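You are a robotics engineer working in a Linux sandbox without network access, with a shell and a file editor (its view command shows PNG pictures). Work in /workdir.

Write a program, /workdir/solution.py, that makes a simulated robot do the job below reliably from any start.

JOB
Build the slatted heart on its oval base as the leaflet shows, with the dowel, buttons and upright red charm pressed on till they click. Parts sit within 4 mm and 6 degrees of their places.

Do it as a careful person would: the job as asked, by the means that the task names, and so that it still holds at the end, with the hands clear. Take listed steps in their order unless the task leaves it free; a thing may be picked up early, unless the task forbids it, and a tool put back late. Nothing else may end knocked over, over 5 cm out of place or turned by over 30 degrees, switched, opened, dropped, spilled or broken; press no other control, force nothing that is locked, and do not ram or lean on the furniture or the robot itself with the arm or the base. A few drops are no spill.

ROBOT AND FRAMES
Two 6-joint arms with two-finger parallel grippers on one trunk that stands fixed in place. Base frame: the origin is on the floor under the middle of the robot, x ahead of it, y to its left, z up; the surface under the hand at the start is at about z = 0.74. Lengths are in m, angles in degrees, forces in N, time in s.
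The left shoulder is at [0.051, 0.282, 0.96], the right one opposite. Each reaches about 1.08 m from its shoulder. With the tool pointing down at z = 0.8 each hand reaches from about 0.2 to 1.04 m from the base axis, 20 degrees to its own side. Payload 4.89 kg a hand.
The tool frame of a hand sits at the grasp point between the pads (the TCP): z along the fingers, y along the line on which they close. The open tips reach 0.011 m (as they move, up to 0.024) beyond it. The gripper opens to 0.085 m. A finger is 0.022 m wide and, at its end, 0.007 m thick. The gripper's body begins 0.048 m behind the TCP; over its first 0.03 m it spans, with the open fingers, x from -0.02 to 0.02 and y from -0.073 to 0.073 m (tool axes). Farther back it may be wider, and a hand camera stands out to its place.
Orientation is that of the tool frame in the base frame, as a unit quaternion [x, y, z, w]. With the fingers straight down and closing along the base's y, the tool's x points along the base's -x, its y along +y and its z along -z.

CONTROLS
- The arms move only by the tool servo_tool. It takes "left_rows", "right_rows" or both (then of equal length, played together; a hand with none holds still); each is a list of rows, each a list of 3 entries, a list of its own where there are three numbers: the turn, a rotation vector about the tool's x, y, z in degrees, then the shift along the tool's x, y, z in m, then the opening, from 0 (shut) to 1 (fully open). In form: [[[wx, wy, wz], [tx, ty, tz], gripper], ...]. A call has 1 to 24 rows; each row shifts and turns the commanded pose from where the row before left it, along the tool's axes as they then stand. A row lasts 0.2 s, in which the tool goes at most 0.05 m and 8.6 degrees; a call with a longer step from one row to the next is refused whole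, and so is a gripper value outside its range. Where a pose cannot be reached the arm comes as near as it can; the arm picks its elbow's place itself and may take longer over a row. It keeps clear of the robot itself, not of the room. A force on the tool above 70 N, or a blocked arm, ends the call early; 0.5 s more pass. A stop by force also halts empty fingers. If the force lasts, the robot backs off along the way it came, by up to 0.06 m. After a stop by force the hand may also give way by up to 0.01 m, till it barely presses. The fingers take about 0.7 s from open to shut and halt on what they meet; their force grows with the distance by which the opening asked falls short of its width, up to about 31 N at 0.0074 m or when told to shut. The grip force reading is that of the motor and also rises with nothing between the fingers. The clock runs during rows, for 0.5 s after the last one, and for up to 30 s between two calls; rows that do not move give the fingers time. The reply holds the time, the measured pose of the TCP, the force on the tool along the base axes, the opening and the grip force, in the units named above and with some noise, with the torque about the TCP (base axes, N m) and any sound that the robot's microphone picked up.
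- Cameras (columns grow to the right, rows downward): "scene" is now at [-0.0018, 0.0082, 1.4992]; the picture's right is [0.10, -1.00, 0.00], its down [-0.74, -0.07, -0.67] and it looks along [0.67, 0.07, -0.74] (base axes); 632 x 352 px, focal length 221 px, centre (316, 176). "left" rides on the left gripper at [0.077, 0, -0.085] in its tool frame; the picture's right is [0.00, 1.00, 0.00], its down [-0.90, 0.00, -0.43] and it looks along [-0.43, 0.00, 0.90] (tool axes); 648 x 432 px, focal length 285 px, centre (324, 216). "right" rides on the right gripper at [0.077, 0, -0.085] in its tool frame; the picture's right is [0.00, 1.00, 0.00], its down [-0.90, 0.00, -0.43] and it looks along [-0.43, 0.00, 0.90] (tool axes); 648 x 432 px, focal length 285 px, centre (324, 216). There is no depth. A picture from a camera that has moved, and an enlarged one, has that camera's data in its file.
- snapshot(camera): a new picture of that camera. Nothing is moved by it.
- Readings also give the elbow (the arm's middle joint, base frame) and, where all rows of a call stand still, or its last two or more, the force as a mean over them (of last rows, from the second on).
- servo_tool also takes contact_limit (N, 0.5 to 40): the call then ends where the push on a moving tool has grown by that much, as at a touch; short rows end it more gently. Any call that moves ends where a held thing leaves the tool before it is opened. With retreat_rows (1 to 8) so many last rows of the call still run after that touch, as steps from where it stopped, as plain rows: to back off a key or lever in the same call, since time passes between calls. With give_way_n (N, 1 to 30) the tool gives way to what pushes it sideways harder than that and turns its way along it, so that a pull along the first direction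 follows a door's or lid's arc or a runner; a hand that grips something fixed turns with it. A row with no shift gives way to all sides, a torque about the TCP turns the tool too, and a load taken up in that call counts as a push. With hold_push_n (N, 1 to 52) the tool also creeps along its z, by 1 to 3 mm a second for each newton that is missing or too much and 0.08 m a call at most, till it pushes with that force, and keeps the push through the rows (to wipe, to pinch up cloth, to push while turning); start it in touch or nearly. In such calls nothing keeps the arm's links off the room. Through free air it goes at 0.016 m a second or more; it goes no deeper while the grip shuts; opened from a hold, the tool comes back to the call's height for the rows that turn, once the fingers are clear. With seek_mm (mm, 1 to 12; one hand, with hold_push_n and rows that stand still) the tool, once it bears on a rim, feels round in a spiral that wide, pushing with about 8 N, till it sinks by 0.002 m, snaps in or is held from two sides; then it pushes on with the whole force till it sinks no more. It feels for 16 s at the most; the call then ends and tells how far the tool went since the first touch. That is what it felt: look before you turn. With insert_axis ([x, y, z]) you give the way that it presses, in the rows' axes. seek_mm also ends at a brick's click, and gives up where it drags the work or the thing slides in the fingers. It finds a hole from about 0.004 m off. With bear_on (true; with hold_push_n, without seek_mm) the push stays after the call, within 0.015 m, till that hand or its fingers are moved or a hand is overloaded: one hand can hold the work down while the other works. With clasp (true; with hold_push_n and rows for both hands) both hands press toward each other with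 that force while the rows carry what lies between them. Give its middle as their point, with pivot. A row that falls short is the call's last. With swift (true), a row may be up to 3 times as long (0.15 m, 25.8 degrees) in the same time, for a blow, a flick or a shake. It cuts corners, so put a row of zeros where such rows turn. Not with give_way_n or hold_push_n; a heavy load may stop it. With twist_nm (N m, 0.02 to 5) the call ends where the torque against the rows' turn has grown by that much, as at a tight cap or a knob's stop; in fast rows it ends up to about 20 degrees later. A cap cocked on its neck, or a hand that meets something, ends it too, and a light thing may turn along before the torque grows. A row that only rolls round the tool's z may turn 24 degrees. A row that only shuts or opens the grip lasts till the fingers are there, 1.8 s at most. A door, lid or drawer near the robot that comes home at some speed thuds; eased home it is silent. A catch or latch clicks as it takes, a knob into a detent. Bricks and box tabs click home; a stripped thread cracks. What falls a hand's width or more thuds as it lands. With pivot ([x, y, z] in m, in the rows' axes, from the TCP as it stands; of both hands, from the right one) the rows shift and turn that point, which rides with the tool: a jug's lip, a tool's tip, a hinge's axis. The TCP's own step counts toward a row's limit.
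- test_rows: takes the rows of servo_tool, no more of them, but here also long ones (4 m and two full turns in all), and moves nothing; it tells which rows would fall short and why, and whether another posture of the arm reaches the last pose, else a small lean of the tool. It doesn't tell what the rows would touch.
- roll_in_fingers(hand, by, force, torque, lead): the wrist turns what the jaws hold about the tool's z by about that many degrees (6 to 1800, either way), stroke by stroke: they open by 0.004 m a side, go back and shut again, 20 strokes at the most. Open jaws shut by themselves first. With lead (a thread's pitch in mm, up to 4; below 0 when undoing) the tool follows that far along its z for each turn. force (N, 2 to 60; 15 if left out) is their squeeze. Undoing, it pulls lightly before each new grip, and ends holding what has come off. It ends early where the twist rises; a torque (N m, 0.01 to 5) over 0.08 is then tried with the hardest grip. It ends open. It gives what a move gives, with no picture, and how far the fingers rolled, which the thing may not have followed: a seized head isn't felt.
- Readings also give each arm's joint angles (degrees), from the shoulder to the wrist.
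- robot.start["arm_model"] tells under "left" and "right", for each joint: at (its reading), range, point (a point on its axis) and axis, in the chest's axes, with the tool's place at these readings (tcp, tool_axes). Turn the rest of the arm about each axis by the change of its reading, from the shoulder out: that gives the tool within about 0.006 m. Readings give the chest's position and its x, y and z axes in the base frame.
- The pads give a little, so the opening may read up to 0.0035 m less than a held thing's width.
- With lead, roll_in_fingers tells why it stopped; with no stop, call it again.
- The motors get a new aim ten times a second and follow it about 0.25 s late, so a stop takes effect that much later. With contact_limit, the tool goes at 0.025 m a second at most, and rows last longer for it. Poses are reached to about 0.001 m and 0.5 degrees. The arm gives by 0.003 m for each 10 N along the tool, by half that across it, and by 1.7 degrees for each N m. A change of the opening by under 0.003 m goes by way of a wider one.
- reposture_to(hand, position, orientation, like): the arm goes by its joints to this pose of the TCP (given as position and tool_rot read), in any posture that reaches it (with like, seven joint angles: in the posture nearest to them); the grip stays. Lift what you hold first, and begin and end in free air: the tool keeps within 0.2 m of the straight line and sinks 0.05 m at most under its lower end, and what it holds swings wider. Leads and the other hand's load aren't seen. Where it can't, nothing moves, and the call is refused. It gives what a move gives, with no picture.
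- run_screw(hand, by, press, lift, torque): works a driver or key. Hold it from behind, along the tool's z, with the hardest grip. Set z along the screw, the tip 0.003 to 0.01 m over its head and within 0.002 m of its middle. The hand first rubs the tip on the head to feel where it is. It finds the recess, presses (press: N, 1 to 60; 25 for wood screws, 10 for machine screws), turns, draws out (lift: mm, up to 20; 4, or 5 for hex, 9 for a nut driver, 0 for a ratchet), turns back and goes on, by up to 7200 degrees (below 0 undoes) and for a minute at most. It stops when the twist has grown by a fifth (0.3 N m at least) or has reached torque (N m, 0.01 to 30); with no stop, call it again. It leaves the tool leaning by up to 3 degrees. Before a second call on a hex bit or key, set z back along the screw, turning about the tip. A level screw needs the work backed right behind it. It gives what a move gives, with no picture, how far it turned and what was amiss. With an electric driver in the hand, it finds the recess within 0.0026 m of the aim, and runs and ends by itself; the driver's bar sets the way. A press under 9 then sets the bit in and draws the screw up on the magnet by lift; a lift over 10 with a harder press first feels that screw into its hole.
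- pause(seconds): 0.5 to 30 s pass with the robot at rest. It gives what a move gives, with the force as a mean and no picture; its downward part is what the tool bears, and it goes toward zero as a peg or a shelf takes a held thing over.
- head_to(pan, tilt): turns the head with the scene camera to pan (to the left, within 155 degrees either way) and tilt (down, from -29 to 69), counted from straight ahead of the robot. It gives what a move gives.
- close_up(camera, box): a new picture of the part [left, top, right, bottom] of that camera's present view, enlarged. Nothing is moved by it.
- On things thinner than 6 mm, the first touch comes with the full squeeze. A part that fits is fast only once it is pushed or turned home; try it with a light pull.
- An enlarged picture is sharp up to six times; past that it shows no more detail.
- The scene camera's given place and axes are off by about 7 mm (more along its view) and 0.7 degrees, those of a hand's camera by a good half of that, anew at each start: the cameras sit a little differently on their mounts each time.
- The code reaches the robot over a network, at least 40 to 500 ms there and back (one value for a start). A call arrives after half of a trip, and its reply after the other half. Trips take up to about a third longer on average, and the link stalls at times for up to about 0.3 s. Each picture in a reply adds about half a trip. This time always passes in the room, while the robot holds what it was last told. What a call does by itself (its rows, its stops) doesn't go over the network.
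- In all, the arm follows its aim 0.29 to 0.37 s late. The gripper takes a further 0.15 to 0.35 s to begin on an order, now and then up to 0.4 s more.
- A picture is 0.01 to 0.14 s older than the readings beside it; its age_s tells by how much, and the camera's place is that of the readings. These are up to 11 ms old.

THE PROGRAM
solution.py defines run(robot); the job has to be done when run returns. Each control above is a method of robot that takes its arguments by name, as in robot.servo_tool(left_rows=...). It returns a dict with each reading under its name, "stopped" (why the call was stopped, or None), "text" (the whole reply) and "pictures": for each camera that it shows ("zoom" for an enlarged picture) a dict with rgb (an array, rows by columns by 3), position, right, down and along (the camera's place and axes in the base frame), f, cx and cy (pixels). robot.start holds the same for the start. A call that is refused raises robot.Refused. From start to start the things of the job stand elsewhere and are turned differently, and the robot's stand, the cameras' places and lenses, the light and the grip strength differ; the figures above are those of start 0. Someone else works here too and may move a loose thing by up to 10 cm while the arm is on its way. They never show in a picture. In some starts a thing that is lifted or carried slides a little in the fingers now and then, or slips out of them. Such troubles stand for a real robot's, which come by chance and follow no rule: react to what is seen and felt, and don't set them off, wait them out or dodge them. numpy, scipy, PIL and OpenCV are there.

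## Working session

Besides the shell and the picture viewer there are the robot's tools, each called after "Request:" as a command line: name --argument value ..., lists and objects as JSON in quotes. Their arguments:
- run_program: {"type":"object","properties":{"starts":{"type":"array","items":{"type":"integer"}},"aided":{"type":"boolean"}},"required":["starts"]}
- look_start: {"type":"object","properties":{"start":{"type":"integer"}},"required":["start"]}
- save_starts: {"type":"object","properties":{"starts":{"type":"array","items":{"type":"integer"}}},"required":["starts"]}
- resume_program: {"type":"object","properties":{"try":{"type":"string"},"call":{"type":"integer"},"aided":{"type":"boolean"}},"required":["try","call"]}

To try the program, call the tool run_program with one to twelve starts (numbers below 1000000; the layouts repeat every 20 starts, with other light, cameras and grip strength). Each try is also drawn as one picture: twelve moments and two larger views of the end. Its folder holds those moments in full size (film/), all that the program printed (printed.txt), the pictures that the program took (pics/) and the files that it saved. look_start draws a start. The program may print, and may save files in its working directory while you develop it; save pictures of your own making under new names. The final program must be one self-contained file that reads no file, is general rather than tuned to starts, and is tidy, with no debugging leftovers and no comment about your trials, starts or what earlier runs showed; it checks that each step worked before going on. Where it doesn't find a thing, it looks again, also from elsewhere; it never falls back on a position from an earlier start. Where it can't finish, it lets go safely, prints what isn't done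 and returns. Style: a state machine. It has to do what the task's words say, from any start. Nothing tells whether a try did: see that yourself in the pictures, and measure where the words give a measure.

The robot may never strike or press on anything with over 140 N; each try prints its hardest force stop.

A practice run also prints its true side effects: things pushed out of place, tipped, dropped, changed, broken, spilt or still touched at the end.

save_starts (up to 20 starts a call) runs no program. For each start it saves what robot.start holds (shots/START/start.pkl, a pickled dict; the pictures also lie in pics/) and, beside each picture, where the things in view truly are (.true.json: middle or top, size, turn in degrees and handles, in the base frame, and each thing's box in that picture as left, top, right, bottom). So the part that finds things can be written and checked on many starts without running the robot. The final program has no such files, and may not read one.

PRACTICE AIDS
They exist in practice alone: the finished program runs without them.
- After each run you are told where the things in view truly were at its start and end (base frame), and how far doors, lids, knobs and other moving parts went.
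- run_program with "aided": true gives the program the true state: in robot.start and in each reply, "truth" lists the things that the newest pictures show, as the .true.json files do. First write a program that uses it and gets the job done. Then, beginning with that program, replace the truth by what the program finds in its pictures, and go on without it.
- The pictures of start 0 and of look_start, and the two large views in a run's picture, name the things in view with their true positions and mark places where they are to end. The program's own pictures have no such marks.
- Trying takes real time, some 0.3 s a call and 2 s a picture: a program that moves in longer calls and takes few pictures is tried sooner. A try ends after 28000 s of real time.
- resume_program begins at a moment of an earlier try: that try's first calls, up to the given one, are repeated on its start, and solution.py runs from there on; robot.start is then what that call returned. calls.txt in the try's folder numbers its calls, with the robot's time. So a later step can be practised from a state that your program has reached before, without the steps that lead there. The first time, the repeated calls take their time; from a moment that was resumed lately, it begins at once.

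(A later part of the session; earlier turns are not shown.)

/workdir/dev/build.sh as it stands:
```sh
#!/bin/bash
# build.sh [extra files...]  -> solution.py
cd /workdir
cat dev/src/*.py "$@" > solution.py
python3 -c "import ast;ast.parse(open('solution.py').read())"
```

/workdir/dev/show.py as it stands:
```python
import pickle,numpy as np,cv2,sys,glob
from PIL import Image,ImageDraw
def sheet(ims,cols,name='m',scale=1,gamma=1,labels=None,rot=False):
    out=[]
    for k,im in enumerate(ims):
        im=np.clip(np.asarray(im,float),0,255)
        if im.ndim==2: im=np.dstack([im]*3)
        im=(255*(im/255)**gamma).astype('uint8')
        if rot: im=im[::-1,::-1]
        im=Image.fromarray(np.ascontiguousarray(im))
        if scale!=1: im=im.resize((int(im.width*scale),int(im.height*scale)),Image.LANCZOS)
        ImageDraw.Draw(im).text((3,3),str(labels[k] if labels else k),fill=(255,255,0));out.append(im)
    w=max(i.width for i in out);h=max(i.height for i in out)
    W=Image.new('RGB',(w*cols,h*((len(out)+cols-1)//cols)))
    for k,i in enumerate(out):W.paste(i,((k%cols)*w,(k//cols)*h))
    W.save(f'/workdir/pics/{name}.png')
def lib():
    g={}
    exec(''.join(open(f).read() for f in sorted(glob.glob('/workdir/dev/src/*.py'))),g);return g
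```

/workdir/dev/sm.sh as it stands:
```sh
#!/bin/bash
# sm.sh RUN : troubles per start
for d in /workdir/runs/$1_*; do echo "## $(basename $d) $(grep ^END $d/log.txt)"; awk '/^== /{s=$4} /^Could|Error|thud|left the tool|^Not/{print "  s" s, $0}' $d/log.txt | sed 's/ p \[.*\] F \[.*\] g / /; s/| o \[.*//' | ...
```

Request:
run_program --starts '[74,61,60,69,72,66]'

```text
start 74: the program ran to its end; ended at 598 s after 341 calls; force stops 0; side effects: none; picture: runs/054_start74/film.png
truly, at the start (base frame, m): oval base middle [0.58, 0.004, 0.749], turned 27.0 degrees; large bead middle [0.345, -0.157, 0.752], turned 102.0 degrees; large bead middle [0.776, -0.299, 0.752], turned -104.0 degrees; large bead middle [0.391, -0.473, 0.752], turned -73.0 degrees; batten frame middle [0.59, -0.22, 0.761], turned -90.0 degrees; white slat middle [0.627, 0.295, 0.756], turned -98.0 degrees; blue slat middle [0.493, 0.315, 0.756], turned -98.0 degrees; purple slat middle [0.553, 0.306, 0.76], turned -98.0 degrees; black slat middle [0.424, 0.325, 0.756], turned -98.0 degrees; square dowel middle [0.65, -0.39, 0.844], turned -90.0 degrees; wooden button middle [0.427, -0.388, 0.752], turned -6.0 degrees; wooden button middle [0.448, -0.252, 0.752], turned -147.0 degrees; wooden button middle [0.546, -0.328, 0.752], turned -30.0 degrees; wooden button middle [0.395, 0.041, 0.747], turned 84.0 degrees; wooden button middle [0.592, -0.122, 0.747], turned -36.0 degrees; wooden button middle [0.407, -0.108, 0.747], turned -171.0 degrees
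truly, at the end (base frame, m): oval base middle [0.547, 0.047, 0.749], turned 90.0 degrees; large bead middle [0.548, 0.047, 0.8], turned 42.0 degrees; large bead middle [0.547, 0.047, 0.823], turned -75.0 degrees; large bead middle [0.547, 0.046, 0.777], turned 126.0 degrees; batten frame middle [0.539, 0.046, 0.953], turned -91.0 degrees; white slat middle [0.535, 0.046, 0.874], turned -91.0 degrees; blue slat middle [0.437, 0.232, 0.76], turned -142.0 degrees; purple slat middle [0.553, 0.306, 0.76], turned -98.0 degrees; black slat middle [0.424, 0.325, 0.756], turned -99.0 degrees; square dowel middle [0.547, 0.047, 0.844], turned 180.0 degrees; wooden button middle [0.427, -0.388, 0.752], turned -6.0 degrees; wooden button middle [0.35, -0.266, 0.747], turned -66.0 degrees; wooden button middle [0.448, -0.252, 0.752], turned -147.0 degrees; wooden button middle [0.546, -0.328, 0.752], turned -30.0 degrees; wooden button middle [0.395, 0.041, 0.747], turned 84.0 degrees; wooden button middle [0.592, -0.122, 0.747], turned -36.0 degrees
Not done: blue slat, purple slat, black slat, button, button, button, button, button, button, button, button, charm.
END step 6 clicks 1 calls 341 t 598.0

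start 61: the program ran to its end; ended at 1306 s after 641 calls; force stops 0; side effects: none; picture: runs/054_start61/film.png
truly, at the start (base frame, m): oval base middle [0.539, -0.024, 0.749], turned 157.0 degrees; large bead middle [0.396, -0.379, 0.757], turned 121.0 degrees; large bead middle [0.71, -0.335, 0.752], turned 114.0 degrees; large bead middle [0.568, -0.332, 0.757], turned 120.0 degrees; batten frame middle [0.322, -0.074, 0.756], turned -91.0 degrees; white slat middle [0.509, 0.293, 0.756], turned -91.0 degrees; blue slat middle [0.373, 0.296, 0.756], turned -91.0 degrees; purple slat middle [0.434, 0.295, 0.76], turned -91.0 degrees; black slat middle [0.303, 0.297, 0.756], turned -91.0 degrees; square dowel middle [0.55, -0.39, 0.844], turned -90.0 degrees; wooden button middle [0.413, -0.242, 0.752], turned 144.0 degrees; wooden button middle [0.572, -0.172, 0.752], turned -135.0 degrees; wooden button middle [0.431, -0.466, 0.747], turned 135.0 degrees; wooden button middle [0.444, -0.378, 0.752], turned 28.0 degrees; wooden button middle [0.399, -0.302, 0.752], turned 10.0 degrees; wooden button middle [0.648, -0.302, 0.747], turned 68.0 degrees
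truly, at the end (base frame, m): oval base middle [0.56, 0.008, 0.749], turned 90.0 degrees; large bead middle [0.56, 0.008, 0.777], turned 84.0 degrees; large bead middle [0.56, 0.008, 0.8], turned 127.0 degrees; large bead middle [0.56, 0.008, 0.823], turned -152.0 degrees; batten frame middle [0.552, 0.009, 0.953], turned -90.0 degrees; white slat middle [0.546, 0.009, 0.873], turned -89.0 degrees; blue slat middle [0.548, 0.009, 0.926], turned 90.0 degrees; purple slat middle [0.322, 0.057, 0.744], turned -28.0 degrees; black slat middle [0.546, 0.009, 1.016], turned -90.0 degrees; square dowel middle [0.56, 0.008, 0.844], turned 0.0 degrees; wooden button middle [0.554, -0.181, 0.752], turned -138.0 degrees; wooden button middle [0.431, -0.466, 0.747], turned 135.0 degrees; wooden button middle [0.444, -0.378, 0.752], turned 28.0 degrees; wooden button middle [0.536, -0.018, 1.009], turned -91.0 degrees; wooden button middle [0.648, -0.302, 0.747], turned 68.0 degrees; wooden button middle [0.502, -0.396, 0.752], turned -35.0 degrees
Not done: button, button, button, button, button, button, charm; a part has not clicked home; the purple slat of step 8 does not sit as it should; a p
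END step 11 clicks 1 calls 641 t 1306.3

start 60: the program ran to its end; ended at 1514 s after 809 calls; force stops 0; side effects: none; picture: runs/054_start60/film.png
truly, at the start (base frame, m): oval base middle [0.709, 0.045, 0.749], turned 173.0 degrees; large bead middle [0.658, -0.363, 0.757], turned -70.0 degrees; large bead middle [0.863, -0.278, 0.752], turned 15.0 degrees; large bead middle [0.517, -0.05, 0.752], turned 122.0 degrees; batten frame middle [0.715, -0.169, 0.761], turned 73.0 degrees; white slat middle [0.766, 0.333, 0.756], turned -95.0 degrees; blue slat middle [0.631, 0.345, 0.756], turned -95.0 degrees; purple slat middle [0.692, 0.339, 0.76], turned -95.0 degrees; black slat middle [0.561, 0.351, 0.756], turned -95.0 degrees; square dowel middle [0.8, -0.34, 0.844], turned -90.0 degrees; wooden button middle [0.56, -0.322, 0.752], turned -54.0 degrees; wooden button middle [0.733, -0.398, 0.747], turned -170.0 degrees; wooden button middle [0.948, -0.344, 0.747], turned -29.0 degrees; wooden button middle [0.826, -0.219, 0.752], turned -159.0 degrees; wooden button middle [0.589, -0.014, 0.747], turned -173.0 degrees; wooden button middle [0.605, -0.143, 0.752], turned 151.0 degrees
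truly, at the end (base frame, m): oval base middle [0.624, 0.083, 0.749], turned 87.0 degrees; large bead middle [0.624, 0.083, 0.8], turned 107.0 degrees; large bead middle [0.624, 0.084, 0.823], turned 100.0 degrees; large bead middle [0.624, 0.082, 0.777], turned 118.0 degrees; batten frame middle [0.617, 0.083, 0.953], turned -94.0 degrees; white slat middle [0.61, 0.084, 0.873], turned -94.0 degrees; blue slat middle [0.608, 0.084, 0.926], turned -96.0 degrees; purple slat middle [0.608, 0.084, 0.965], turned -93.0 degrees; black slat middle [0.581, 0.015, 0.776], turned 78.0 degrees; square dowel middle [0.624, 0.083, 0.844], turned -93.0 degrees; wooden button middle [0.864, -0.043, 0.747], turned 93.0 degrees; wooden button middle [0.56, -0.322, 0.752], turned -54.0 degrees; wooden button middle [0.733, -0.398, 0.747], turned -170.0 degrees; wooden button middle [0.948, -0.344, 0.747], turned -29.0 degrees; wooden button middle [0.826, -0.219, 0.752], turned -159.0 degrees; wooden button middle [0.648, -0.226, 0.752], turned 173.0 degrees
Not done: black slat, button, button, button, button, button, button, button, button, charm; a part has not clicked home.
END step 8 clicks 0 calls 809 t 1514.1

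start 69: the program ran to its end; ended at 1442 s after 765 calls; force stops 0; side effects: none; picture: runs/054_start69/film.png
truly, at the start (base frame, m): oval base middle [0.723, 0.021, 0.749], turned 78.0 degrees; large bead middle [0.614, -0.239, 0.757], turned -67.0 degrees; large bead middle [0.68, -0.337, 0.757], turned -101.0 degrees; large bead middle [0.548, -0.106, 0.752], turned -9.0 degrees; batten frame middle [0.525, 0.055, 0.756], turned -104.0 degrees; white slat middle [0.714, 0.296, 0.756], turned -95.0 degrees; blue slat middle [0.579, 0.308, 0.756], turned -95.0 degrees; purple slat middle [0.64, 0.303, 0.76], turned -95.0 degrees; black slat middle [0.509, 0.315, 0.756], turned -95.0 degrees; square dowel middle [0.75, -0.39, 0.844], turned -90.0 degrees; wooden button middle [0.722, -0.212, 0.752], turned -34.0 degrees; wooden button middle [0.464, -0.079, 0.747], turned -147.0 degrees; wooden button middle [0.764, -0.14, 0.747], turned 175.0 degrees; wooden button middle [0.633, -0.122, 0.747], turned -104.0 degrees; wooden button middle [0.852, -0.248, 0.747], turned -121.0 degrees; wooden button middle [0.529, -0.195, 0.752], turned 135.0 degrees
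truly, at the end (base frame, m): oval base middle [0.586, 0.065, 0.749], turned 86.0 degrees; large bead middle [0.585, 0.064, 0.8], turned -27.0 degrees; large bead middle [0.586, 0.064, 0.823], turned -95.0 degrees; large bead middle [0.586, 0.064, 0.777], turned -21.0 degrees; batten frame middle [0.579, 0.066, 0.953], turned -94.0 degrees; white slat middle [0.572, 0.066, 0.873], turned -93.0 degrees; blue slat middle [0.572, 0.066, 0.926], turned -96.0 degrees; purple slat middle [0.569, 0.066, 0.965], turned -94.0 degrees; black slat middle [0.573, 0.066, 1.016], turned 86.0 degrees; square dowel middle [0.586, 0.065, 0.844], turned -4.0 degrees; wooden button middle [0.722, -0.212, 0.752], turned -34.0 degrees; wooden button middle [0.565, 0.094, 1.01], turned -94.0 degrees; wooden button middle [0.764, -0.14, 0.747], turned 175.0 degrees; wooden button middle [0.633, -0.122, 0.747], turned -104.0 degrees; wooden button middle [0.852, -0.248, 0.747], turned -121.0 degrees; wooden button middle [0.529, -0.195, 0.752], turned 135.0 degrees
Not done: button, button, button, button, button, button, charm; a part has not clicked home; a part has not clicked home.
END step 11 clicks 1 calls 765 t 1441.7

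start 72: the program ran to its end; ended at 1255 s after 667 calls; force stops 0; side effects: none; picture: runs/054_start72/film.png
truly, at the start (base frame, m): oval base middle [0.512, -0.131, 0.749], turned -104.0 degrees; large bead middle [0.349, -0.292, 0.757], turned -54.0 degrees; large bead middle [0.345, -0.474, 0.757], turned -89.0 degrees; large bead middle [0.632, -0.257, 0.752], turned -163.0 degrees; batten frame middle [0.477, -0.337, 0.761], turned -136.0 degrees; white slat middle [0.53, 0.139, 0.756], turned -90.0 degrees; blue slat middle [0.395, 0.14, 0.756], turned -90.0 degrees; purple slat middle [0.456, 0.14, 0.76], turned -90.0 degrees; black slat middle [0.325, 0.14, 0.756], turned -90.0 degrees; square dowel middle [0.55, -0.49, 0.844], turned -90.0 degrees; wooden button middle [0.439, -0.617, 0.747], turned 97.0 degrees; wooden button middle [0.606, -0.379, 0.747], turned -145.0 degrees; wooden button middle [0.605, -0.507, 0.747], turned -111.0 degrees; heart leaflet middle [0.769, -0.009, 0.873], turned -89.0 degrees; slat tray middle [0.43, 0.14, 0.748], turned -90.0 degrees; button tray middle [0.435, -0.395, 0.748], turned -90.0 degrees
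truly, at the end (base frame, m): oval base middle [0.563, -0.119, 0.749], turned -96.0 degrees; large bead middle [0.563, -0.119, 0.8], turned -45.0 degrees; large bead middle [0.563, -0.119, 0.777], turned -170.0 degrees; large bead middle [0.563, -0.119, 0.823], turned -168.0 degrees; batten frame middle [0.556, -0.118, 0.953], turned -95.0 degrees; white slat middle [0.551, -0.117, 0.873], turned -95.0 degrees; blue slat middle [0.544, -0.117, 0.926], turned -103.0 degrees; purple slat middle [0.547, -0.117, 0.965], turned -95.0 degrees; black slat middle [0.55, -0.118, 1.016], turned -95.0 degrees; square dowel middle [0.563, -0.119, 0.844], turned 85.0 degrees; wooden button middle [0.385, -0.076, 0.747], turned 155.0 degrees; wooden button middle [0.261, -0.281, 0.747], turned 32.0 degrees; wooden button middle [0.286, -0.091, 0.747], turned 62.0 degrees; wooden button middle [0.538, -0.143, 1.01], turned 85.0 degrees; wooden button middle [0.543, -0.09, 1.009], turned 85.0 degrees; wooden button middle [0.606, -0.379, 0.747], turned -145.0 degrees
Not done: button, button, button, button, button, button, charm; a part has not clicked home; a part has not clicked home.
END step 11 clicks 1 calls 667 t 1254.6

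start 66: the program ran to its end; ended at 1898 s after 895 calls; force stops 0; side effects: none; picture: runs/054_start66/film.png
truly, at the start (base frame, m): oval base middle [0.794, 0.024, 0.749], turned 103.0 degrees; large bead middle [0.915, -0.143, 0.752], turned 113.0 degrees; large bead middle [0.698, -0.244, 0.757], turned 135.0 degrees; large bead middle [0.617, -0.309, 0.757], turned 144.0 degrees; batten frame middle [0.807, -0.252, 0.761], turned -147.0 degrees; white slat middle [0.849, 0.31, 0.756], turned -93.0 degrees; blue slat middle [0.714, 0.318, 0.756], turned -93.0 degrees; purple slat middle [0.775, 0.314, 0.76], turned -93.0 degrees; black slat middle [0.644, 0.322, 0.756], turned -93.0 degrees; square dowel middle [0.85, -0.39, 0.844], turned -90.0 degrees; wooden button middle [0.639, -0.085, 0.747], turned 21.0 degrees; wooden button middle [0.565, 0.016, 0.747], turned -44.0 degrees; wooden button middle [0.54, -0.276, 0.747], turned 50.0 degrees; wooden button middle [0.677, 0.103, 0.747], turned 164.0 degrees; wooden button middle [0.701, -0.503, 0.747], turned -175.0 degrees; wooden button middle [0.657, -0.017, 0.747], turned -3.0 degrees
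truly, at the end (base frame, m): oval base middle [0.606, -0.036, 0.749], turned 87.0 degrees; large bead middle [0.606, -0.036, 0.823], turned -166.0 degrees; large bead middle [0.606, -0.036, 0.777], turned 137.0 degrees; large bead middle [0.607, -0.037, 0.8], turned 124.0 degrees; batten frame middle [0.599, -0.036, 0.953], turned -92.0 degrees; white slat middle [0.595, -0.035, 0.874], turned -92.0 degrees; blue slat middle [0.59, -0.036, 0.926], turned -98.0 degrees; purple slat middle [0.59, -0.036, 0.965], turned -92.0 degrees; black slat middle [0.571, -0.102, 0.776], turned 76.0 degrees; square dowel middle [0.606, -0.036, 0.844], turned -2.0 degrees; wooden button middle [0.64, -0.216, 0.752], turned 6.0 degrees; wooden button middle [0.699, -0.095, 0.747], turned -44.0 degrees; wooden button middle [0.54, -0.276, 0.747], turned 50.0 degrees; wooden button middle [0.841, -0.507, 0.747], turned 6.0 degrees; wooden button middle [0.677, 0.103, 0.747], turned 164.0 degrees; wooden button middle [0.701, -0.503, 0.747], turned -175.0 degrees
Not done: black slat, button, button, button, button, button, button, button, button, charm; a part has not clicked home.
END step 8 clicks 0 calls 895 t 1897.5
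```

```bash
cd /workdir; dev/sm.sh 054 30; for k in 74; do awk '/^== .* step 5 /{p=1} p' runs/054_start$k/log.txt | cut -c1-175 | head -90; done
```

```text
## 054_start60 END step 8 clicks 0 calls 809 t 1514.1
      1   s4 Could not pick the next part up: the frame is not where it was.
      1   s6 Could not put the part in its place: the blue slat has stayed in the hand.
      1   s8    #534 t915.5 l n1 0.0592 thud   
      1   s8 Could not see that the part sits: the black slat is not where it was.
      4   s8 Could not decide what comes next: the black slat is not where it was.
      4   s8 Could not lay a part so that it can be gripped for mounting: the black slat is not where it was.
      1   s8 Not done: black slat, button, button, button, button, button, button, button, button, charm; a part has not clicked home.
## 054_start61 END step 11 clicks 1 calls 641 t 1306.3
      1   s6    #295 t618.3 l n4 0.018 thud   
      1   s6    #296 t619.3 l n0 0.018  stopped (left hand  the held thing left the tool; the commanded pose is now the 
      1   s6 Could not put the part in its place: the blue slat is not where it was.
      1   s11 Not done: button, button, button, button, button, button, charm; a part has not clicked home; the purple slat of step 8 does not sit a
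## 054_start66 END step 8 clicks 0 calls 895 t 1897.5
      1   s8    #487 t906.3 l n1 0.0592 thud   
      1   s8 Could not see that the part sits: the black slat is not where it was.
     12   s8 Could not decide what comes next: the black slat is not where it was.
      1   s8 Not done: black slat, button, button, button, button, button, button, button, button, charm; a part has not clicked home.
## 054_start69 END step 11 clicks 1 calls 765 t 1441.7
      1   s1 Could not pick the next part up: the bead is not where it was.
      1   s4 Could not pick the next part up: the frame is not where it was.
      1   s7 Could not pick the next part up: the purple slat is not where it was.
      1   s7 Could not put the part in its place: the purple slat has stayed in the hand.
      1   s8    #519 t983.7 l n1 0.0591 thud   
      1   s8 Could not see that the part sits: the black slat is not where it was.
      1   s8 Could not pick the next part up: the black slat is not where it was.
      1   s8 Could not pick the next part up: the black slat cannot be gripped like that where it lies.
      1   s11 Not done: button, button, button, button, button, button, charm; a part has not clicked home; a part has not clicked home.
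## 054_start72 END step 11 clicks 1 calls 667 t 1254.6
      1   s8    #462 t864.9 l n1 0.0594 thud   
      1   s8 Could not see that the part sits: the black slat is not where it was.
      1   s11 Not done: button, button, button, button, button, button, charm; a part has not clicked home; a part has not clicked home.
## 054_start74 END step 6 clicks 1 calls 341 t 598.0
      1   s3 Could not pick the next part up: the bead is not where it was.
      1   s6    #277 t468.9 l n18 0.0175  STOP row 2 (  the held thing left the tool; the commanded pose is now the 
      1   s6 Could not put the part in its place: the blue slat is not where it was.
      1   s6    #294 t498.3 l n18 0.0172  STOP row 10   the held thing left the tool; the commanded pose is now the 
      1   s6 Could not put the part in its place: the blue slat is not where it was.
      1   s6 Could not lay a part so that it can be gripped for mounting: the blue slat is not where it was.
      4   s6 Could not lay a part so that it can be gripped for mounting: the blue slat cannot be moved.
      1   s6 Not done: blue slat, purple slat, black slat, button, button, button, button, button, button, button, button, charm.
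== choose step 5 #208 t350.1 cpu23
== fetch step 5 #208 t350.1 cpu23
  fit35 #212 locate s0.88 d [-0.7   0.33 -0.   -0.    0.   -0.34] at [546.2  47.5 740. ]
   #217 t370.8 r n9 p [557.4  45.8 955.2] F [-1.7, -0.5, -1.6] g 0.0818    | o [ 382.   400.8 1191.4]
   gap 58.0 -> 0.0682
  fit36 #224 locate s1.00 d [ 0.06 -1.22  0.   -0.    0.   -2.26] at [646.  292.5 753. ]
   #231 t392.1 l n12 p [629.1 300.6 770.5] F [0.4, -0.3, 0.1] g 0.0717    | o [557.4  45.9 955.6]
   gap 50.6 -> 0.0607
== mount step 5 #234 t396.1 cpu24
  fit37 #239 measure_hold s0.89 d [ 0.29  0.44  0.   -0.03  0.16 -0.05] at [476.6  51.4 873. ]
  fit38 #240 measure_host s0.86 d [ 0.74 -0.76 -0.54 -0.27  0.73 -0.04] at [555.8  46.2 953.2]
  fit39 #241 measure_host s0.91 d [-0.07  0.08 -0.    0.   -0.   -0.  ] at [555.8  46.3 953.3]
INJECT offset -2.207220638691006
   #247 t419.0 l n15 p [512.8  51.9 873.9] F [-1.2, 0.4, 3.4] g 0.0607    | o [557.6  46.  955.6]
   #248 t419.9 l n1 p [513.7  52.2 873.7] F [-1.5, -0.5, 3.9] g 0.0607    | o [557.6  46.1 955.6]
   gap 0.0 -> 0.0
== push step 5 #252 t426.7 cpu25
   gap 0.0 -> 0.0
   #258 t435.7 l n9 p [504.2  43.8 892.9] F [0.2, -0.5, -0.3] g 0.0    | o [557.3  46.  955.6]
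== check step 5 #263 t444.6 cpu25
  fit40 #264 misfit s0.85 d [-0.4  -0.63  0.01  0.05  0.   -0.03] at [537.5  46.9 892.4]
misfit [0.7 0.1]
== choose step 6 #264 t444.6 cpu25
== fetch step 6 #264 t444.6 cpu26
  fit41 #269 locate s1.00 d [-2.59 -1.15 -0.    0.    0.   -2.23] at [493.3 315.2 753. ]
   #273 t464.0 l n11 p [498.9 357.7 775.6] F [0.0, -0.4, 0.0] g 0.0388    | o [557.3  46.  955.8]
   gap 17.7 -> 0.0273
== mount step 6 #276 t467.8 cpu27
   #277 t468.9 l n18 p [500.2 358.2 835.4] F [-0.1, -0.2, 0.1] g 0.0175  STOP row 2 (  the held thing left the tool; the commanded pose is now the | o [557.2  46.2 955.8]
Could not put the part in its place: the blue slat is not where it was.
== recover step 6 #277 t468.9 cpu27
== choose step 6 #280 t474.1 cpu28
== fetch step 6 #280 t474.1 cpu29
  fit42 #283 locate s0.99 d [ 1.86 -0.56 -0.    0.    0.    1.23] at [508.2 323.1 753. ]
   #290 t491.3 l n11 p [508.3 321.8 778.7] F [0.0, 0.1, 0.2] g 0.0382    | o [557.3  46.  955.8]
   gap 17.7 -> 0.0277
== mount step 6 #293 t495.3 cpu29
   #294 t498.3 l n18 p [422.9 213.2 898.6] F [0.0, 1.6, -0.5] g 0.0172  STOP row 10   the held thing left the tool; the commanded pose is now the | o [557.4  46.1 955.8]
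Could not put the part in its place: the blue slat is not where it was.
== recover step 6 #294 t498.3 cpu30
== choose step 6 #297 t503.2 cpu31
== shift step 6 #297 t503.2 cpu32
  fit43 #303 locate s0.57 d [ 4.51  0.14  0.    0.   -0.    2.74] at [437.9 232.3 753. ]
  fit44 #307 examine s0.89 d [-0.17  0.58 -0.06  6.35 -0.14 -0.  ] at [438.2 230.  746. ]
  fit45 #310 locate s0.77 d [-1.45  0.28 -0.   -0.   -0.   -0.37] at [439.2 233.  753. ]
   gap 0.0 -> 0.0
   #315 t536.5 l n18 p [439.6 220.9 788. ] F [-0.7, -1.2, -0.4] g 0.0  STOP row 14   | o [ 380.9 -398.1 1186.6]
   #316 t540.8 l n18 p [436.5 200.7 781.6] F [0.7, -0.7, 1.3] g 0.0    | o [ 380.9 -398.1 1186.6]
  fit46 #319 locate s0.78 d [ -0.03 -17.12  -0.     0.    -0.    -0.38] at [425.1 222.7 753. ]
== choose step 6 #319 t544.3 cpu35
== shift step 6 #319 t544.3 cpu36
  fit47 #322 locate s0.50 d [-8.7   0.12 -0.   -0.    0.    0.32] at [432.1 227.9 753. ]
  fit48 #326 examine s0.89 d [-4.08  0.01 -0.25  0.04 -0.48 -0.03] at [437.  230.1 746.2]
Could not lay a part so that it can be gripped for mounting: the blue slat is not where it was.
== recover step 6 #326 t555.6 cpu38
== choose step 6 #328 t558.2 cpu39
== shift step 6 #328 t558.2 cpu40
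  fit49 #330 locate s0.58 d [ 2.29 -0.41 -0.   -0.    0.    2.31] at [438.  232.2 753. ]
  fit50 #334 examine s0.90 d [-0.02  0.05 -0.01  0.65 -0.08 -0.01] at [436.5 229.7 747.2]
Could not lay a part so that it can be gripped for mounting: the blue slat cannot be moved.
== recover step 6 #334 t566.9 cpu47
== choose step 6 #334 t566.9 cpu47
== shift step 6 #334 t566.9 cpu48
  fit51 #336 locate s0.85 d [-0.01  0.15 -0.   -0.    0.    0.02] at [436.6 229.6 747.2]
Could not lay a part so that it can be gripped for mounting: the blue slat cannot be moved.
== recover step 6 #336 t575.2 cpu53
== choose step 6 #336 t575.2 cpu53
== shift step 6 #336 t575.2 cpu54
  fit52 #338 locate s0.86 d [-0.04 -0.04 -0.   -0.    0.    0.  ] at [436.6 229.7 747.2]
Could not lay a part so that it can be gripped for mounting: the blue slat cannot be moved.
== recover step 6 #338 t582.3 cpu60
== choose step 6 #338 t582.3 cpu60
== shift step 6 #338 t582.3 cpu61
  fit53 #340 locate s0.86 d [ 0.03  0.18 -0.   -0.    0.    0.  ] at [436.7 229.5 747.2]
Could not lay a part so that it can be gripped for mounting: the blue slat cannot be moved.
== give_up step 6 #340 t590.9 cpu65
Not done: blue slat, purple slat, black slat, button, button, button, button, button, button, button, button, charm.
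END step 6 clicks 1 calls 341 t 598.0
```

```bash
cd /workdir; awk '/^== mount step 5 /{p=1} /^== .* step 9 /{p=0} p' runs/054_start61/log.txt | grep -v -E "gap .* ->|^== (choose|fetch)" | cut -c1-165 | head -110
```

```text
== mount step 5 #237 t481.5 cpu28
  fit39 #242 measure_hold s0.92 d [ 0.05 -0.24 -0.    0.07  0.22  0.08] at [485.3   7.  874.7]
  fit40 #243 measure_host s0.84 d [ 0.01 -0.85 -1.11 -0.4  -0.4   0.11] at [559.5   8.7 953.2]
  fit41 #244 measure_host s0.88 d [ 0.04  0.06  0.   -0.   -0.   -0.  ] at [559.5   8.7 953.2]
INJECT offset 2.5428835575427806
   #246 t503.1 l n15 p [514.2   9.1 877.4] F [-1.1, 0.5, 0.1] g 0.0603  STOP row 12   | o [561.5   8.8 957. ]
   #247 t513.8 l n3 p [529.1   9.8 873.9] F [-1.4, 1.0, -0.3] g 0.0603  STOP row 3 (  it sank and bears again, or is held from two sides; the com | o [564.4   8.4 95
   #248 t516.3 l n8 p [529.    9.8 873.9] F [0.1, -0.1, -1.0] g 0.0603    | o [564.4   8.3 957.7]
== push step 5 #252 t523.5 cpu28
   #256 t530.9 l n9 p [510.4   7.5 892.2] F [0.0, -0.8, 0.1] g 0.0    | o [564.3   8.4 957.6]
== check step 5 #266 t550.6 cpu28
  fit42 #267 misfit s0.56 d [-0.91 -0.33  0.09  0.    0.02  0.09] at [541.1   9.4 892.6]
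misfit [1.  0.1]
  fit43 #276 locate s0.87 d [-0.57  8.39 -0.   -0.    0.   -0.55] at [558.1   9.  740. ]
   #280 t585.8 r n9 p [568.9   8.2 955.3] F [0.3, -0.1, -0.3] g 0.0818    | o [ 380.2  398.4 1191. ]
  fit44 #287 locate s0.94 d [-1.29  1.2  -0.   -0.   -0.   -0.94] at [373.1 295.5 753. ]
   #290 t605.5 l n11 p [373.6 339.7 774. ] F [0.8, 1.0, 0.0] g 0.0388    | o [568.8   8.2 955.4]
== mount step 6 #293 t610.3 cpu30
   #295 t618.3 l n4 p [ 312.6    9.5 1006.5] F [0.0, 0.1, 0.6] g 0.018 thud   | o [568.9   8.2 955.4]
   #296 t619.3 l n0 p [ 312.7    9.3 1006.6] F [0.1, -0.1, -0.1] g 0.018  stopped (left hand  the held thing left the tool; the commanded pose is now the | o [568.9 
Could not put the part in its place: the blue slat is not where it was.
== recover step 6 #296 t619.3 cpu31
  fit45 #302 locate s0.99 d [-3.05 -0.47  0.    0.   -0.   -1.58] at [393.7 -54.9 740. ]
   #309 t645.1 l n11 p [393.1 -54.8 765.1] F [0.0, 0.5, 0.0] g 0.0387    | o [568.9   8.2 955.4]
== mount step 6 #312 t650.0 cpu33
  fit46 #317 measure_hold s0.89 d [-0.32 -0.26  0.01 -0.01  0.15 -0.02] at [489.3  10.1 926.7]
  fit47 #318 measure_host s0.83 d [ 0.29 -1.06  0.03 -0.47  0.07  0.15] at [566.7   9.  952.9]
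  fit48 #319 measure_host s0.80 d [ 0.04  0.06 -0.   -0.   -0.    0.  ] at [566.7   8.9 953. ]
INJECT offset -1.92116526356235
   #325 t675.9 l n15 p [511.2  10.1 924.7] F [-1.0, 0.6, 1.1] g 0.0275  STOP row 12   | o [569.5   8.3 955.6]
   #326 t683.3 l n3 p [527.6   9.  928. ] F [-1.4, -1.3, 1.1] g 0.0275  STOP row 3 (  it sank and bears again, or is held from two sides; the com | o [572.    8.1 95
   #327 t685.8 l n8 p [527.5   9.  928. ] F [-0.3, 0.0, -0.1] g 0.0275    | o [571.9   8.1 956.3]
== push step 6 #331 t691.8 cpu33
   #335 t699.2 l n9 p [518.4   8.8 926.4] F [-0.6, 0.1, -0.1] g 0.0002    | o [571.8   8.1 956.1]
== check step 6 #342 t713.0 cpu33
  fit49 #343 misfit s0.96 d [ 0.26  0.06 -4.49 -0.04 -0.12  0.13] at [553.1   8.6 926.7]
misfit [0.3 0.2]
INJECT pop
== refasten step 7 #343 t713.0 cpu33
  fit50 #352 locate s0.95 d [ 0.08  2.35 -0.   -0.    0.   -0.29] at [560.4   8.9 740. ]
   #356 t747.0 r n9 p [572.1  10.  956.4] F [-0.3, 0.1, 0.5] g 0.082    | o [ 379.3  399.3 1189.6]
== refasten step 7 #364 t761.3 cpu34
  fit51 #367 locate s0.99 d [  0.71  -0.37   0.     0.     0.   179.05] at [433.9 294.3 753. ]
  fit52 #370 locate s0.99 d [-0.43  0.37  0.    0.    0.    0.07] at [434.3 294.7 753. ]
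   #374 t783.5 l n12 p [435.9 343.7 774.4] F [-1.0, 0.1, -0.2] g 0.0426    | o [573.8  10.2 957. ]
== mount step 7 #377 t788.6 cpu35
  fit53 #382 measure_hold s0.96 d [ 0.31  0.1  -0.    0.15  0.22  0.34] at [493.6  55.3 967.4]
  fit54 #383 measure_host s0.73 d [-0.83 -0.94  0.82 -1.54  0.37 -0.22] at [568.3  10.  953.1]
  fit55 #384 measure_host s0.73 d [ 0.04  0.89 -0.    0.    0.    0.  ] at [568.3   9.9 954. ]
INJECT one peg -27
   #388 t811.0 l n16 p [521.2  58.9 972. ] F [-3.1, -0.7, -0.9] g 0.031    | o [572.7   9.3 956.9]
   #389 t812.4 l n2 p [524.6  59.  972.4] F [-4.1, -1.4, -1.0] g 0.031    | o [572.8   9.5 957.2]
== push step 7 #393 t819.0 cpu36
   #398 t828.3 l n9 p [518.5   7.  968.5] F [0.4, -0.8, 0.2] g 0.0    | o [572.    9.4 956.9]
== check step 7 #408 t848.0 cpu36
  fit56 #409 misfit s0.57 d [  3.26 -10.91   4.87  -0.    -0.04   0.42] at [545.5   6.7 956.1]
misfit [11.4  0.4]
  fit57 #410 measure_host s0.81 d [ 0.72 -1.25  0.08  0.04 -0.62  0.53] at [568.2   9.2 952.7]
  fit58 #411 measure_host s0.75 d [0.06 0.33 0.   0.   0.   0.  ] at [568.2   9.1 953. ]
  fit59 #412 misfit s0.61 d [  4.45 -10.38  -1.98  -0.03  -0.07  -0.  ] at [552.2   4.9 955.6]
misfit [11.3  0.1]
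unhook False
== push step 7 #413 t848.0 cpu38
   #418 t863.5 l n10 p [518.5   6.8 967. ] F [-0.3, -0.5, 0.6] g 0.0001    | o [572.    9.3 957. ]
== check step 7 #429 t885.2 cpu38
  fit60 #430 misfit s0.60 d [  4.5  -10.33   1.08  -0.01   0.01  -0.08] at [549.2   4.9 955.7]
misfit [11.3  0.1]
  fit61 #431 measure_host s0.82 d [-0.43 -0.75 -0.74 -0.36  0.12  0.04] at [568.9   9.6 952.3]
  fit62 #432 measure_host s0.76 d [0.1  0.57 0.   0.   0.   0.  ] at [569.    9.5 952.8]
  fit63 #433 misfit s0.60 d [  2.55 -10.12   4.99   0.01   0.01  -0.12] at [546.    7.2 955.9]
misfit [10.4  0.1]
unhook False
== push step 7 #434 t885.2 cpu41
   #440 t902.1 l n9 p [518.9   6.5 965.1] F [0.6, 0.9, 0.4] g 0.0002    | o [571.5   9.6 956.8]
== check step 7 #452 t925.7 cpu41
  fit64 #453 misfit s0.63 d [ 3.23 -9.97  5.74 -0.01 -0.01 -0.13] at [545.3   6.5 956.1]
misfit [10.5  0.1]
  fit65 #454 measure_host s0.81 d [ 0.09 -0.39  0.28 -0.13 -0.1   0.  ] at [568.7   9.4 952.4]
  fit66 #455 measure_host s0.77 d [0.09 0.55 0.   0.   0.   0.  ] at [568.7   9.3 953. ]
  fit67 #456 misfit s0.60 d [  2.   -10.05   8.93  -0.08  -0.11  -0.11] at [541.8   7.6 956.4]
misfit [10.2  0.2]
unhook False
  fit68 #462 locate s0.82 d [-0.24  1.52  0.    0.    0.   -0.95] at [296.1 296.8 753. ]
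   #466 t950.9 l n12 p [302.9 245.4 768. ] F [0.4, -0.5, -0.2] g 0.0642    | o [571.7   9.5 956.7]
== mount step 8 #469 t955.8 cpu45
  fit69 #474 measure_hold s0.69 d [ 2.72 -0.32 -0.   -0.18  0.42 -0.23] at [ 501.9  -38.3 1019.3]
  fit70 #474 measure_hold s0.84 d [ 3.44  0.2  -2.84 -0.13  0.8  -0.18] at [ 500.2  -35.9 1019.9]
  fit71 #475 measure_host s0.55 d [ 0.41 -0.84 -1.    0.45 -0.37  0.03] at [569.7   8.9 952.1]
  fit72 #476 measure_host s0.79 d [-0.09  0.96 -0.    0.    0.   -0.  ] at [569.7   9.  953.1]
INJECT offset -1.594973792312129
   #482 t982.9 l n13 p [ 525.6  -45.4 1016.5] F [-0.1, 0.2, -1.6] g 0.0528  STOP row 13   | o [572.8   9.3 956.7]
   #483 t988.3 l n3 p [ 544.1  -45.9 1017.6] F [-1.3, -1.1, -0.7] g 0.0528  STOP row 3 (  it sank and bears again, or is held from two sides; the com | o [574.5   9.
   #484 t990.9 l n8 p [ 544.   -46.2 1017.7] F [-1.7, -0.9, 0.1] g 0.0528    | o [574.9   9.1 957.3]
== push step 8 #488 t997.5 cpu46
   #492 t1004.6 l n9 p [ 514.2   10.7 1011.3] F [-0.1, 0.0, -0.3] g 0.0  STOP row 6 (  | o [574.9   8.8 957.4]
== check step 8 #495 t1010.4 cpu46
  fit73 #496 misfit s0.21 d [ 3.85  7.75  3.44 -0.   -0.03  1.63] at [ 549.8    6.  1017.8]
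misfit None
  fit74 #497 measure_host s0.47 d [-0.46  0.55 -0.95 -1.08  1.46 -0.31] at [570.7   9.4 953.6]
  fit75 #498 measure_host s0.36 d [ 0.11  0.17 -0.   -0.   -0.    0.  ] at [570.7   9.3 953.8]
  fit76 #499 misfit s0.22 d [ 5.39  6.68  8.95  0.01 -0.01  2.85] at [ 546.6    3.9 1017.8]
misfit None
hangs 27.0 [ 1.83 -9.24  7.99  8.87  5.7  19.74] (array([47.71,  6.95, 18.27]), np.float64(24.515371558774532))
   #509 t1031.0 l n12 p [ 532.2  -37.1 1022.4] F [-0.4, -0.1, -0.5] g 0.0641    | o [574.9   8.8 957.3]
unhook True
== mount step 8 #512 t1035.9 cpu49
  fit77 #521 locate s1.00 d [ 0.14  0.56 -0.    0.    0.    0.82] at [561.    8.8 740. ]
   #524 t1070.5 r n9 p [572.4   8.7 956.9] F [-0.5, 0.5, -0.6] g 0.0819    | o [ 381.1  399.7 1191. ]
  fit78 #531 measure_hold s0.84 d [-0.38  0.06 -0.01  0.01 -0.38 -0.  ] at [ 493.2  -45.3 1016.4]
  fit79 #531 measure_hold s0.84 d [-0.34  0.1  -0.27 -0.   -0.42 -0.01] at [ 493.   -45.1 1016.4]
```

```bash
cd /workdir; cat dev/ms.py; python3 dev/ms.py 054_74 43 44 46 48 51 53
```

```text
# ms.py RUN n1 n2 ... -> montage of fit overlays
import sys,glob;sys.path.insert(0,'/workdir/dev')
from show import *
run='/workdir/runs/'+sys.argv[1].replace('_','_start');a=sys.argv[2:];sc=1
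if '.' in a[0]: sc=float(a.pop(0))
fs=[glob.glob(f'{run}/f{int(n):03d}_*')[0] for n in a]
sheet([np.array(Image.open(f)) for f in fs],min(len(fs),2 if sc>.7 else 3 if sc>.5 else 4),scale=sc,labels=[f.split('/')[-1] for f in fs])
```

View /workdir/pics/m.png

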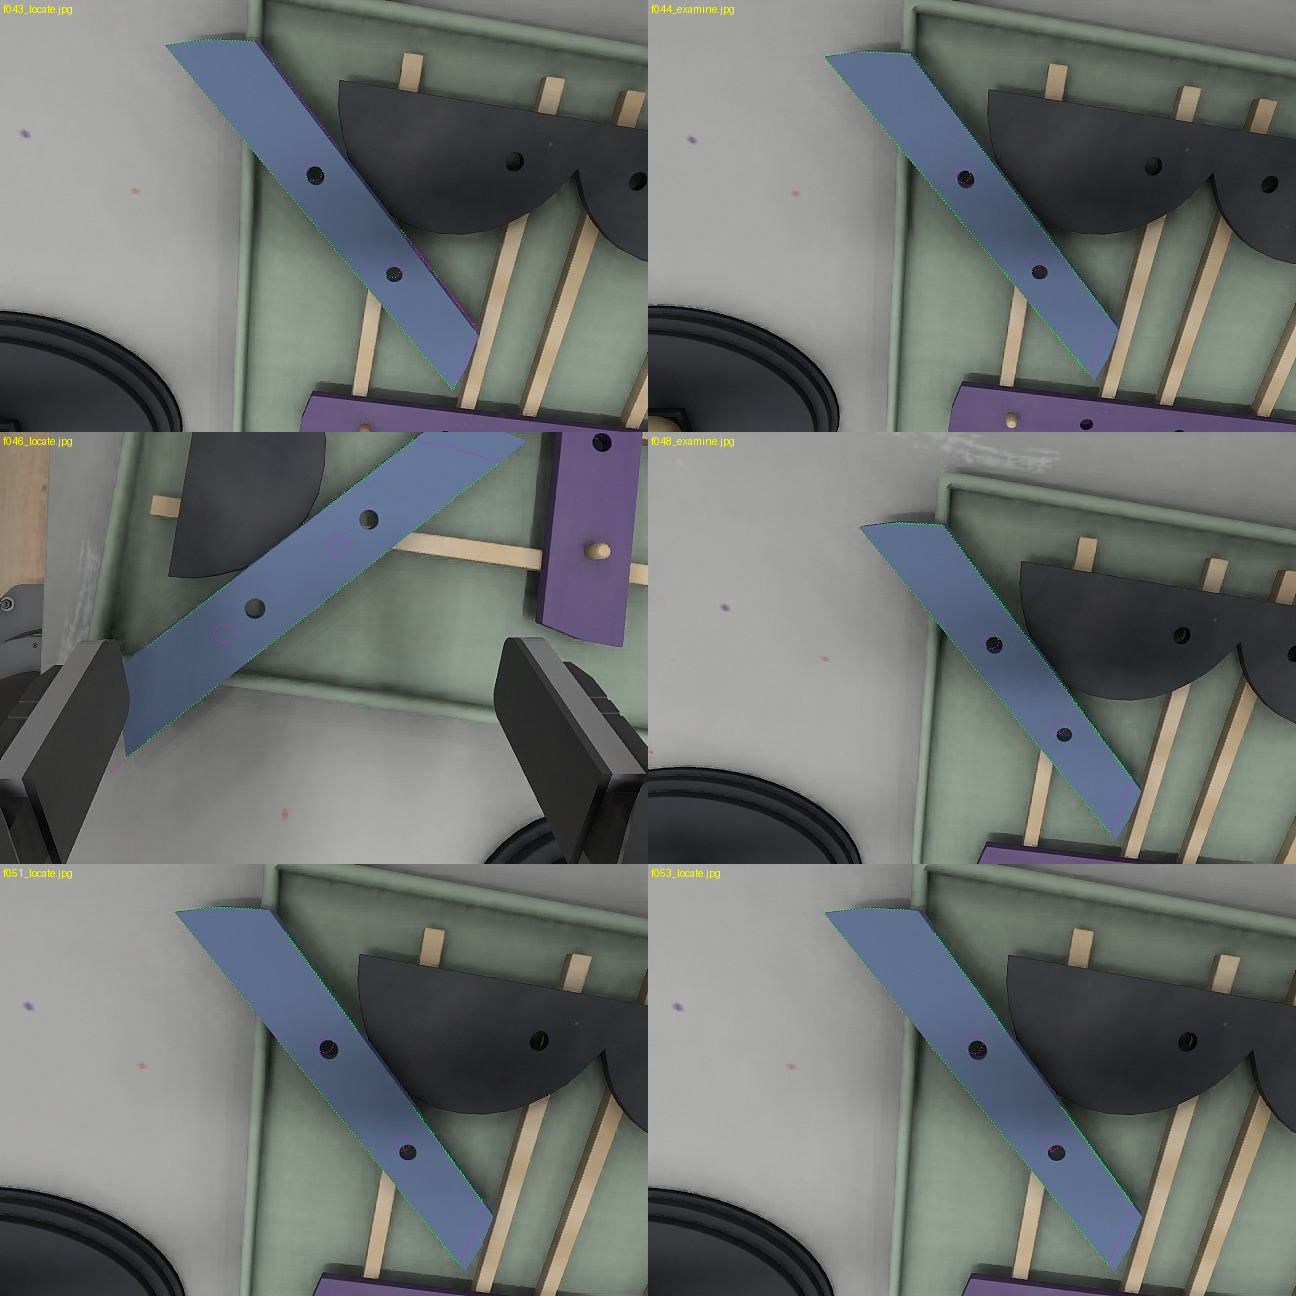

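```bash
cd /workdir; ls; wc -l dev/src/*.py; dev/build.sh dev/hook.py; wc -l solution.py
```

```text
dev
pics
runs
shots
solution.py
start0
tmp_sheet.py
   123 dev/src/10_geometry.py
   243 dev/src/20_body.py
    91 dev/src/25_shapes.py
   230 dev/src/30_vision.py
   246 dev/src/35_parts.py
   140 dev/src/37_spotting.py
   166 dev/src/38_scene.py
   329 dev/src/39_planner.py
   199 dev/src/40_arm.py
   558 dev/src/50_cell.py
   245 dev/src/60_job.py
  2570 total
2685 solution.py
```

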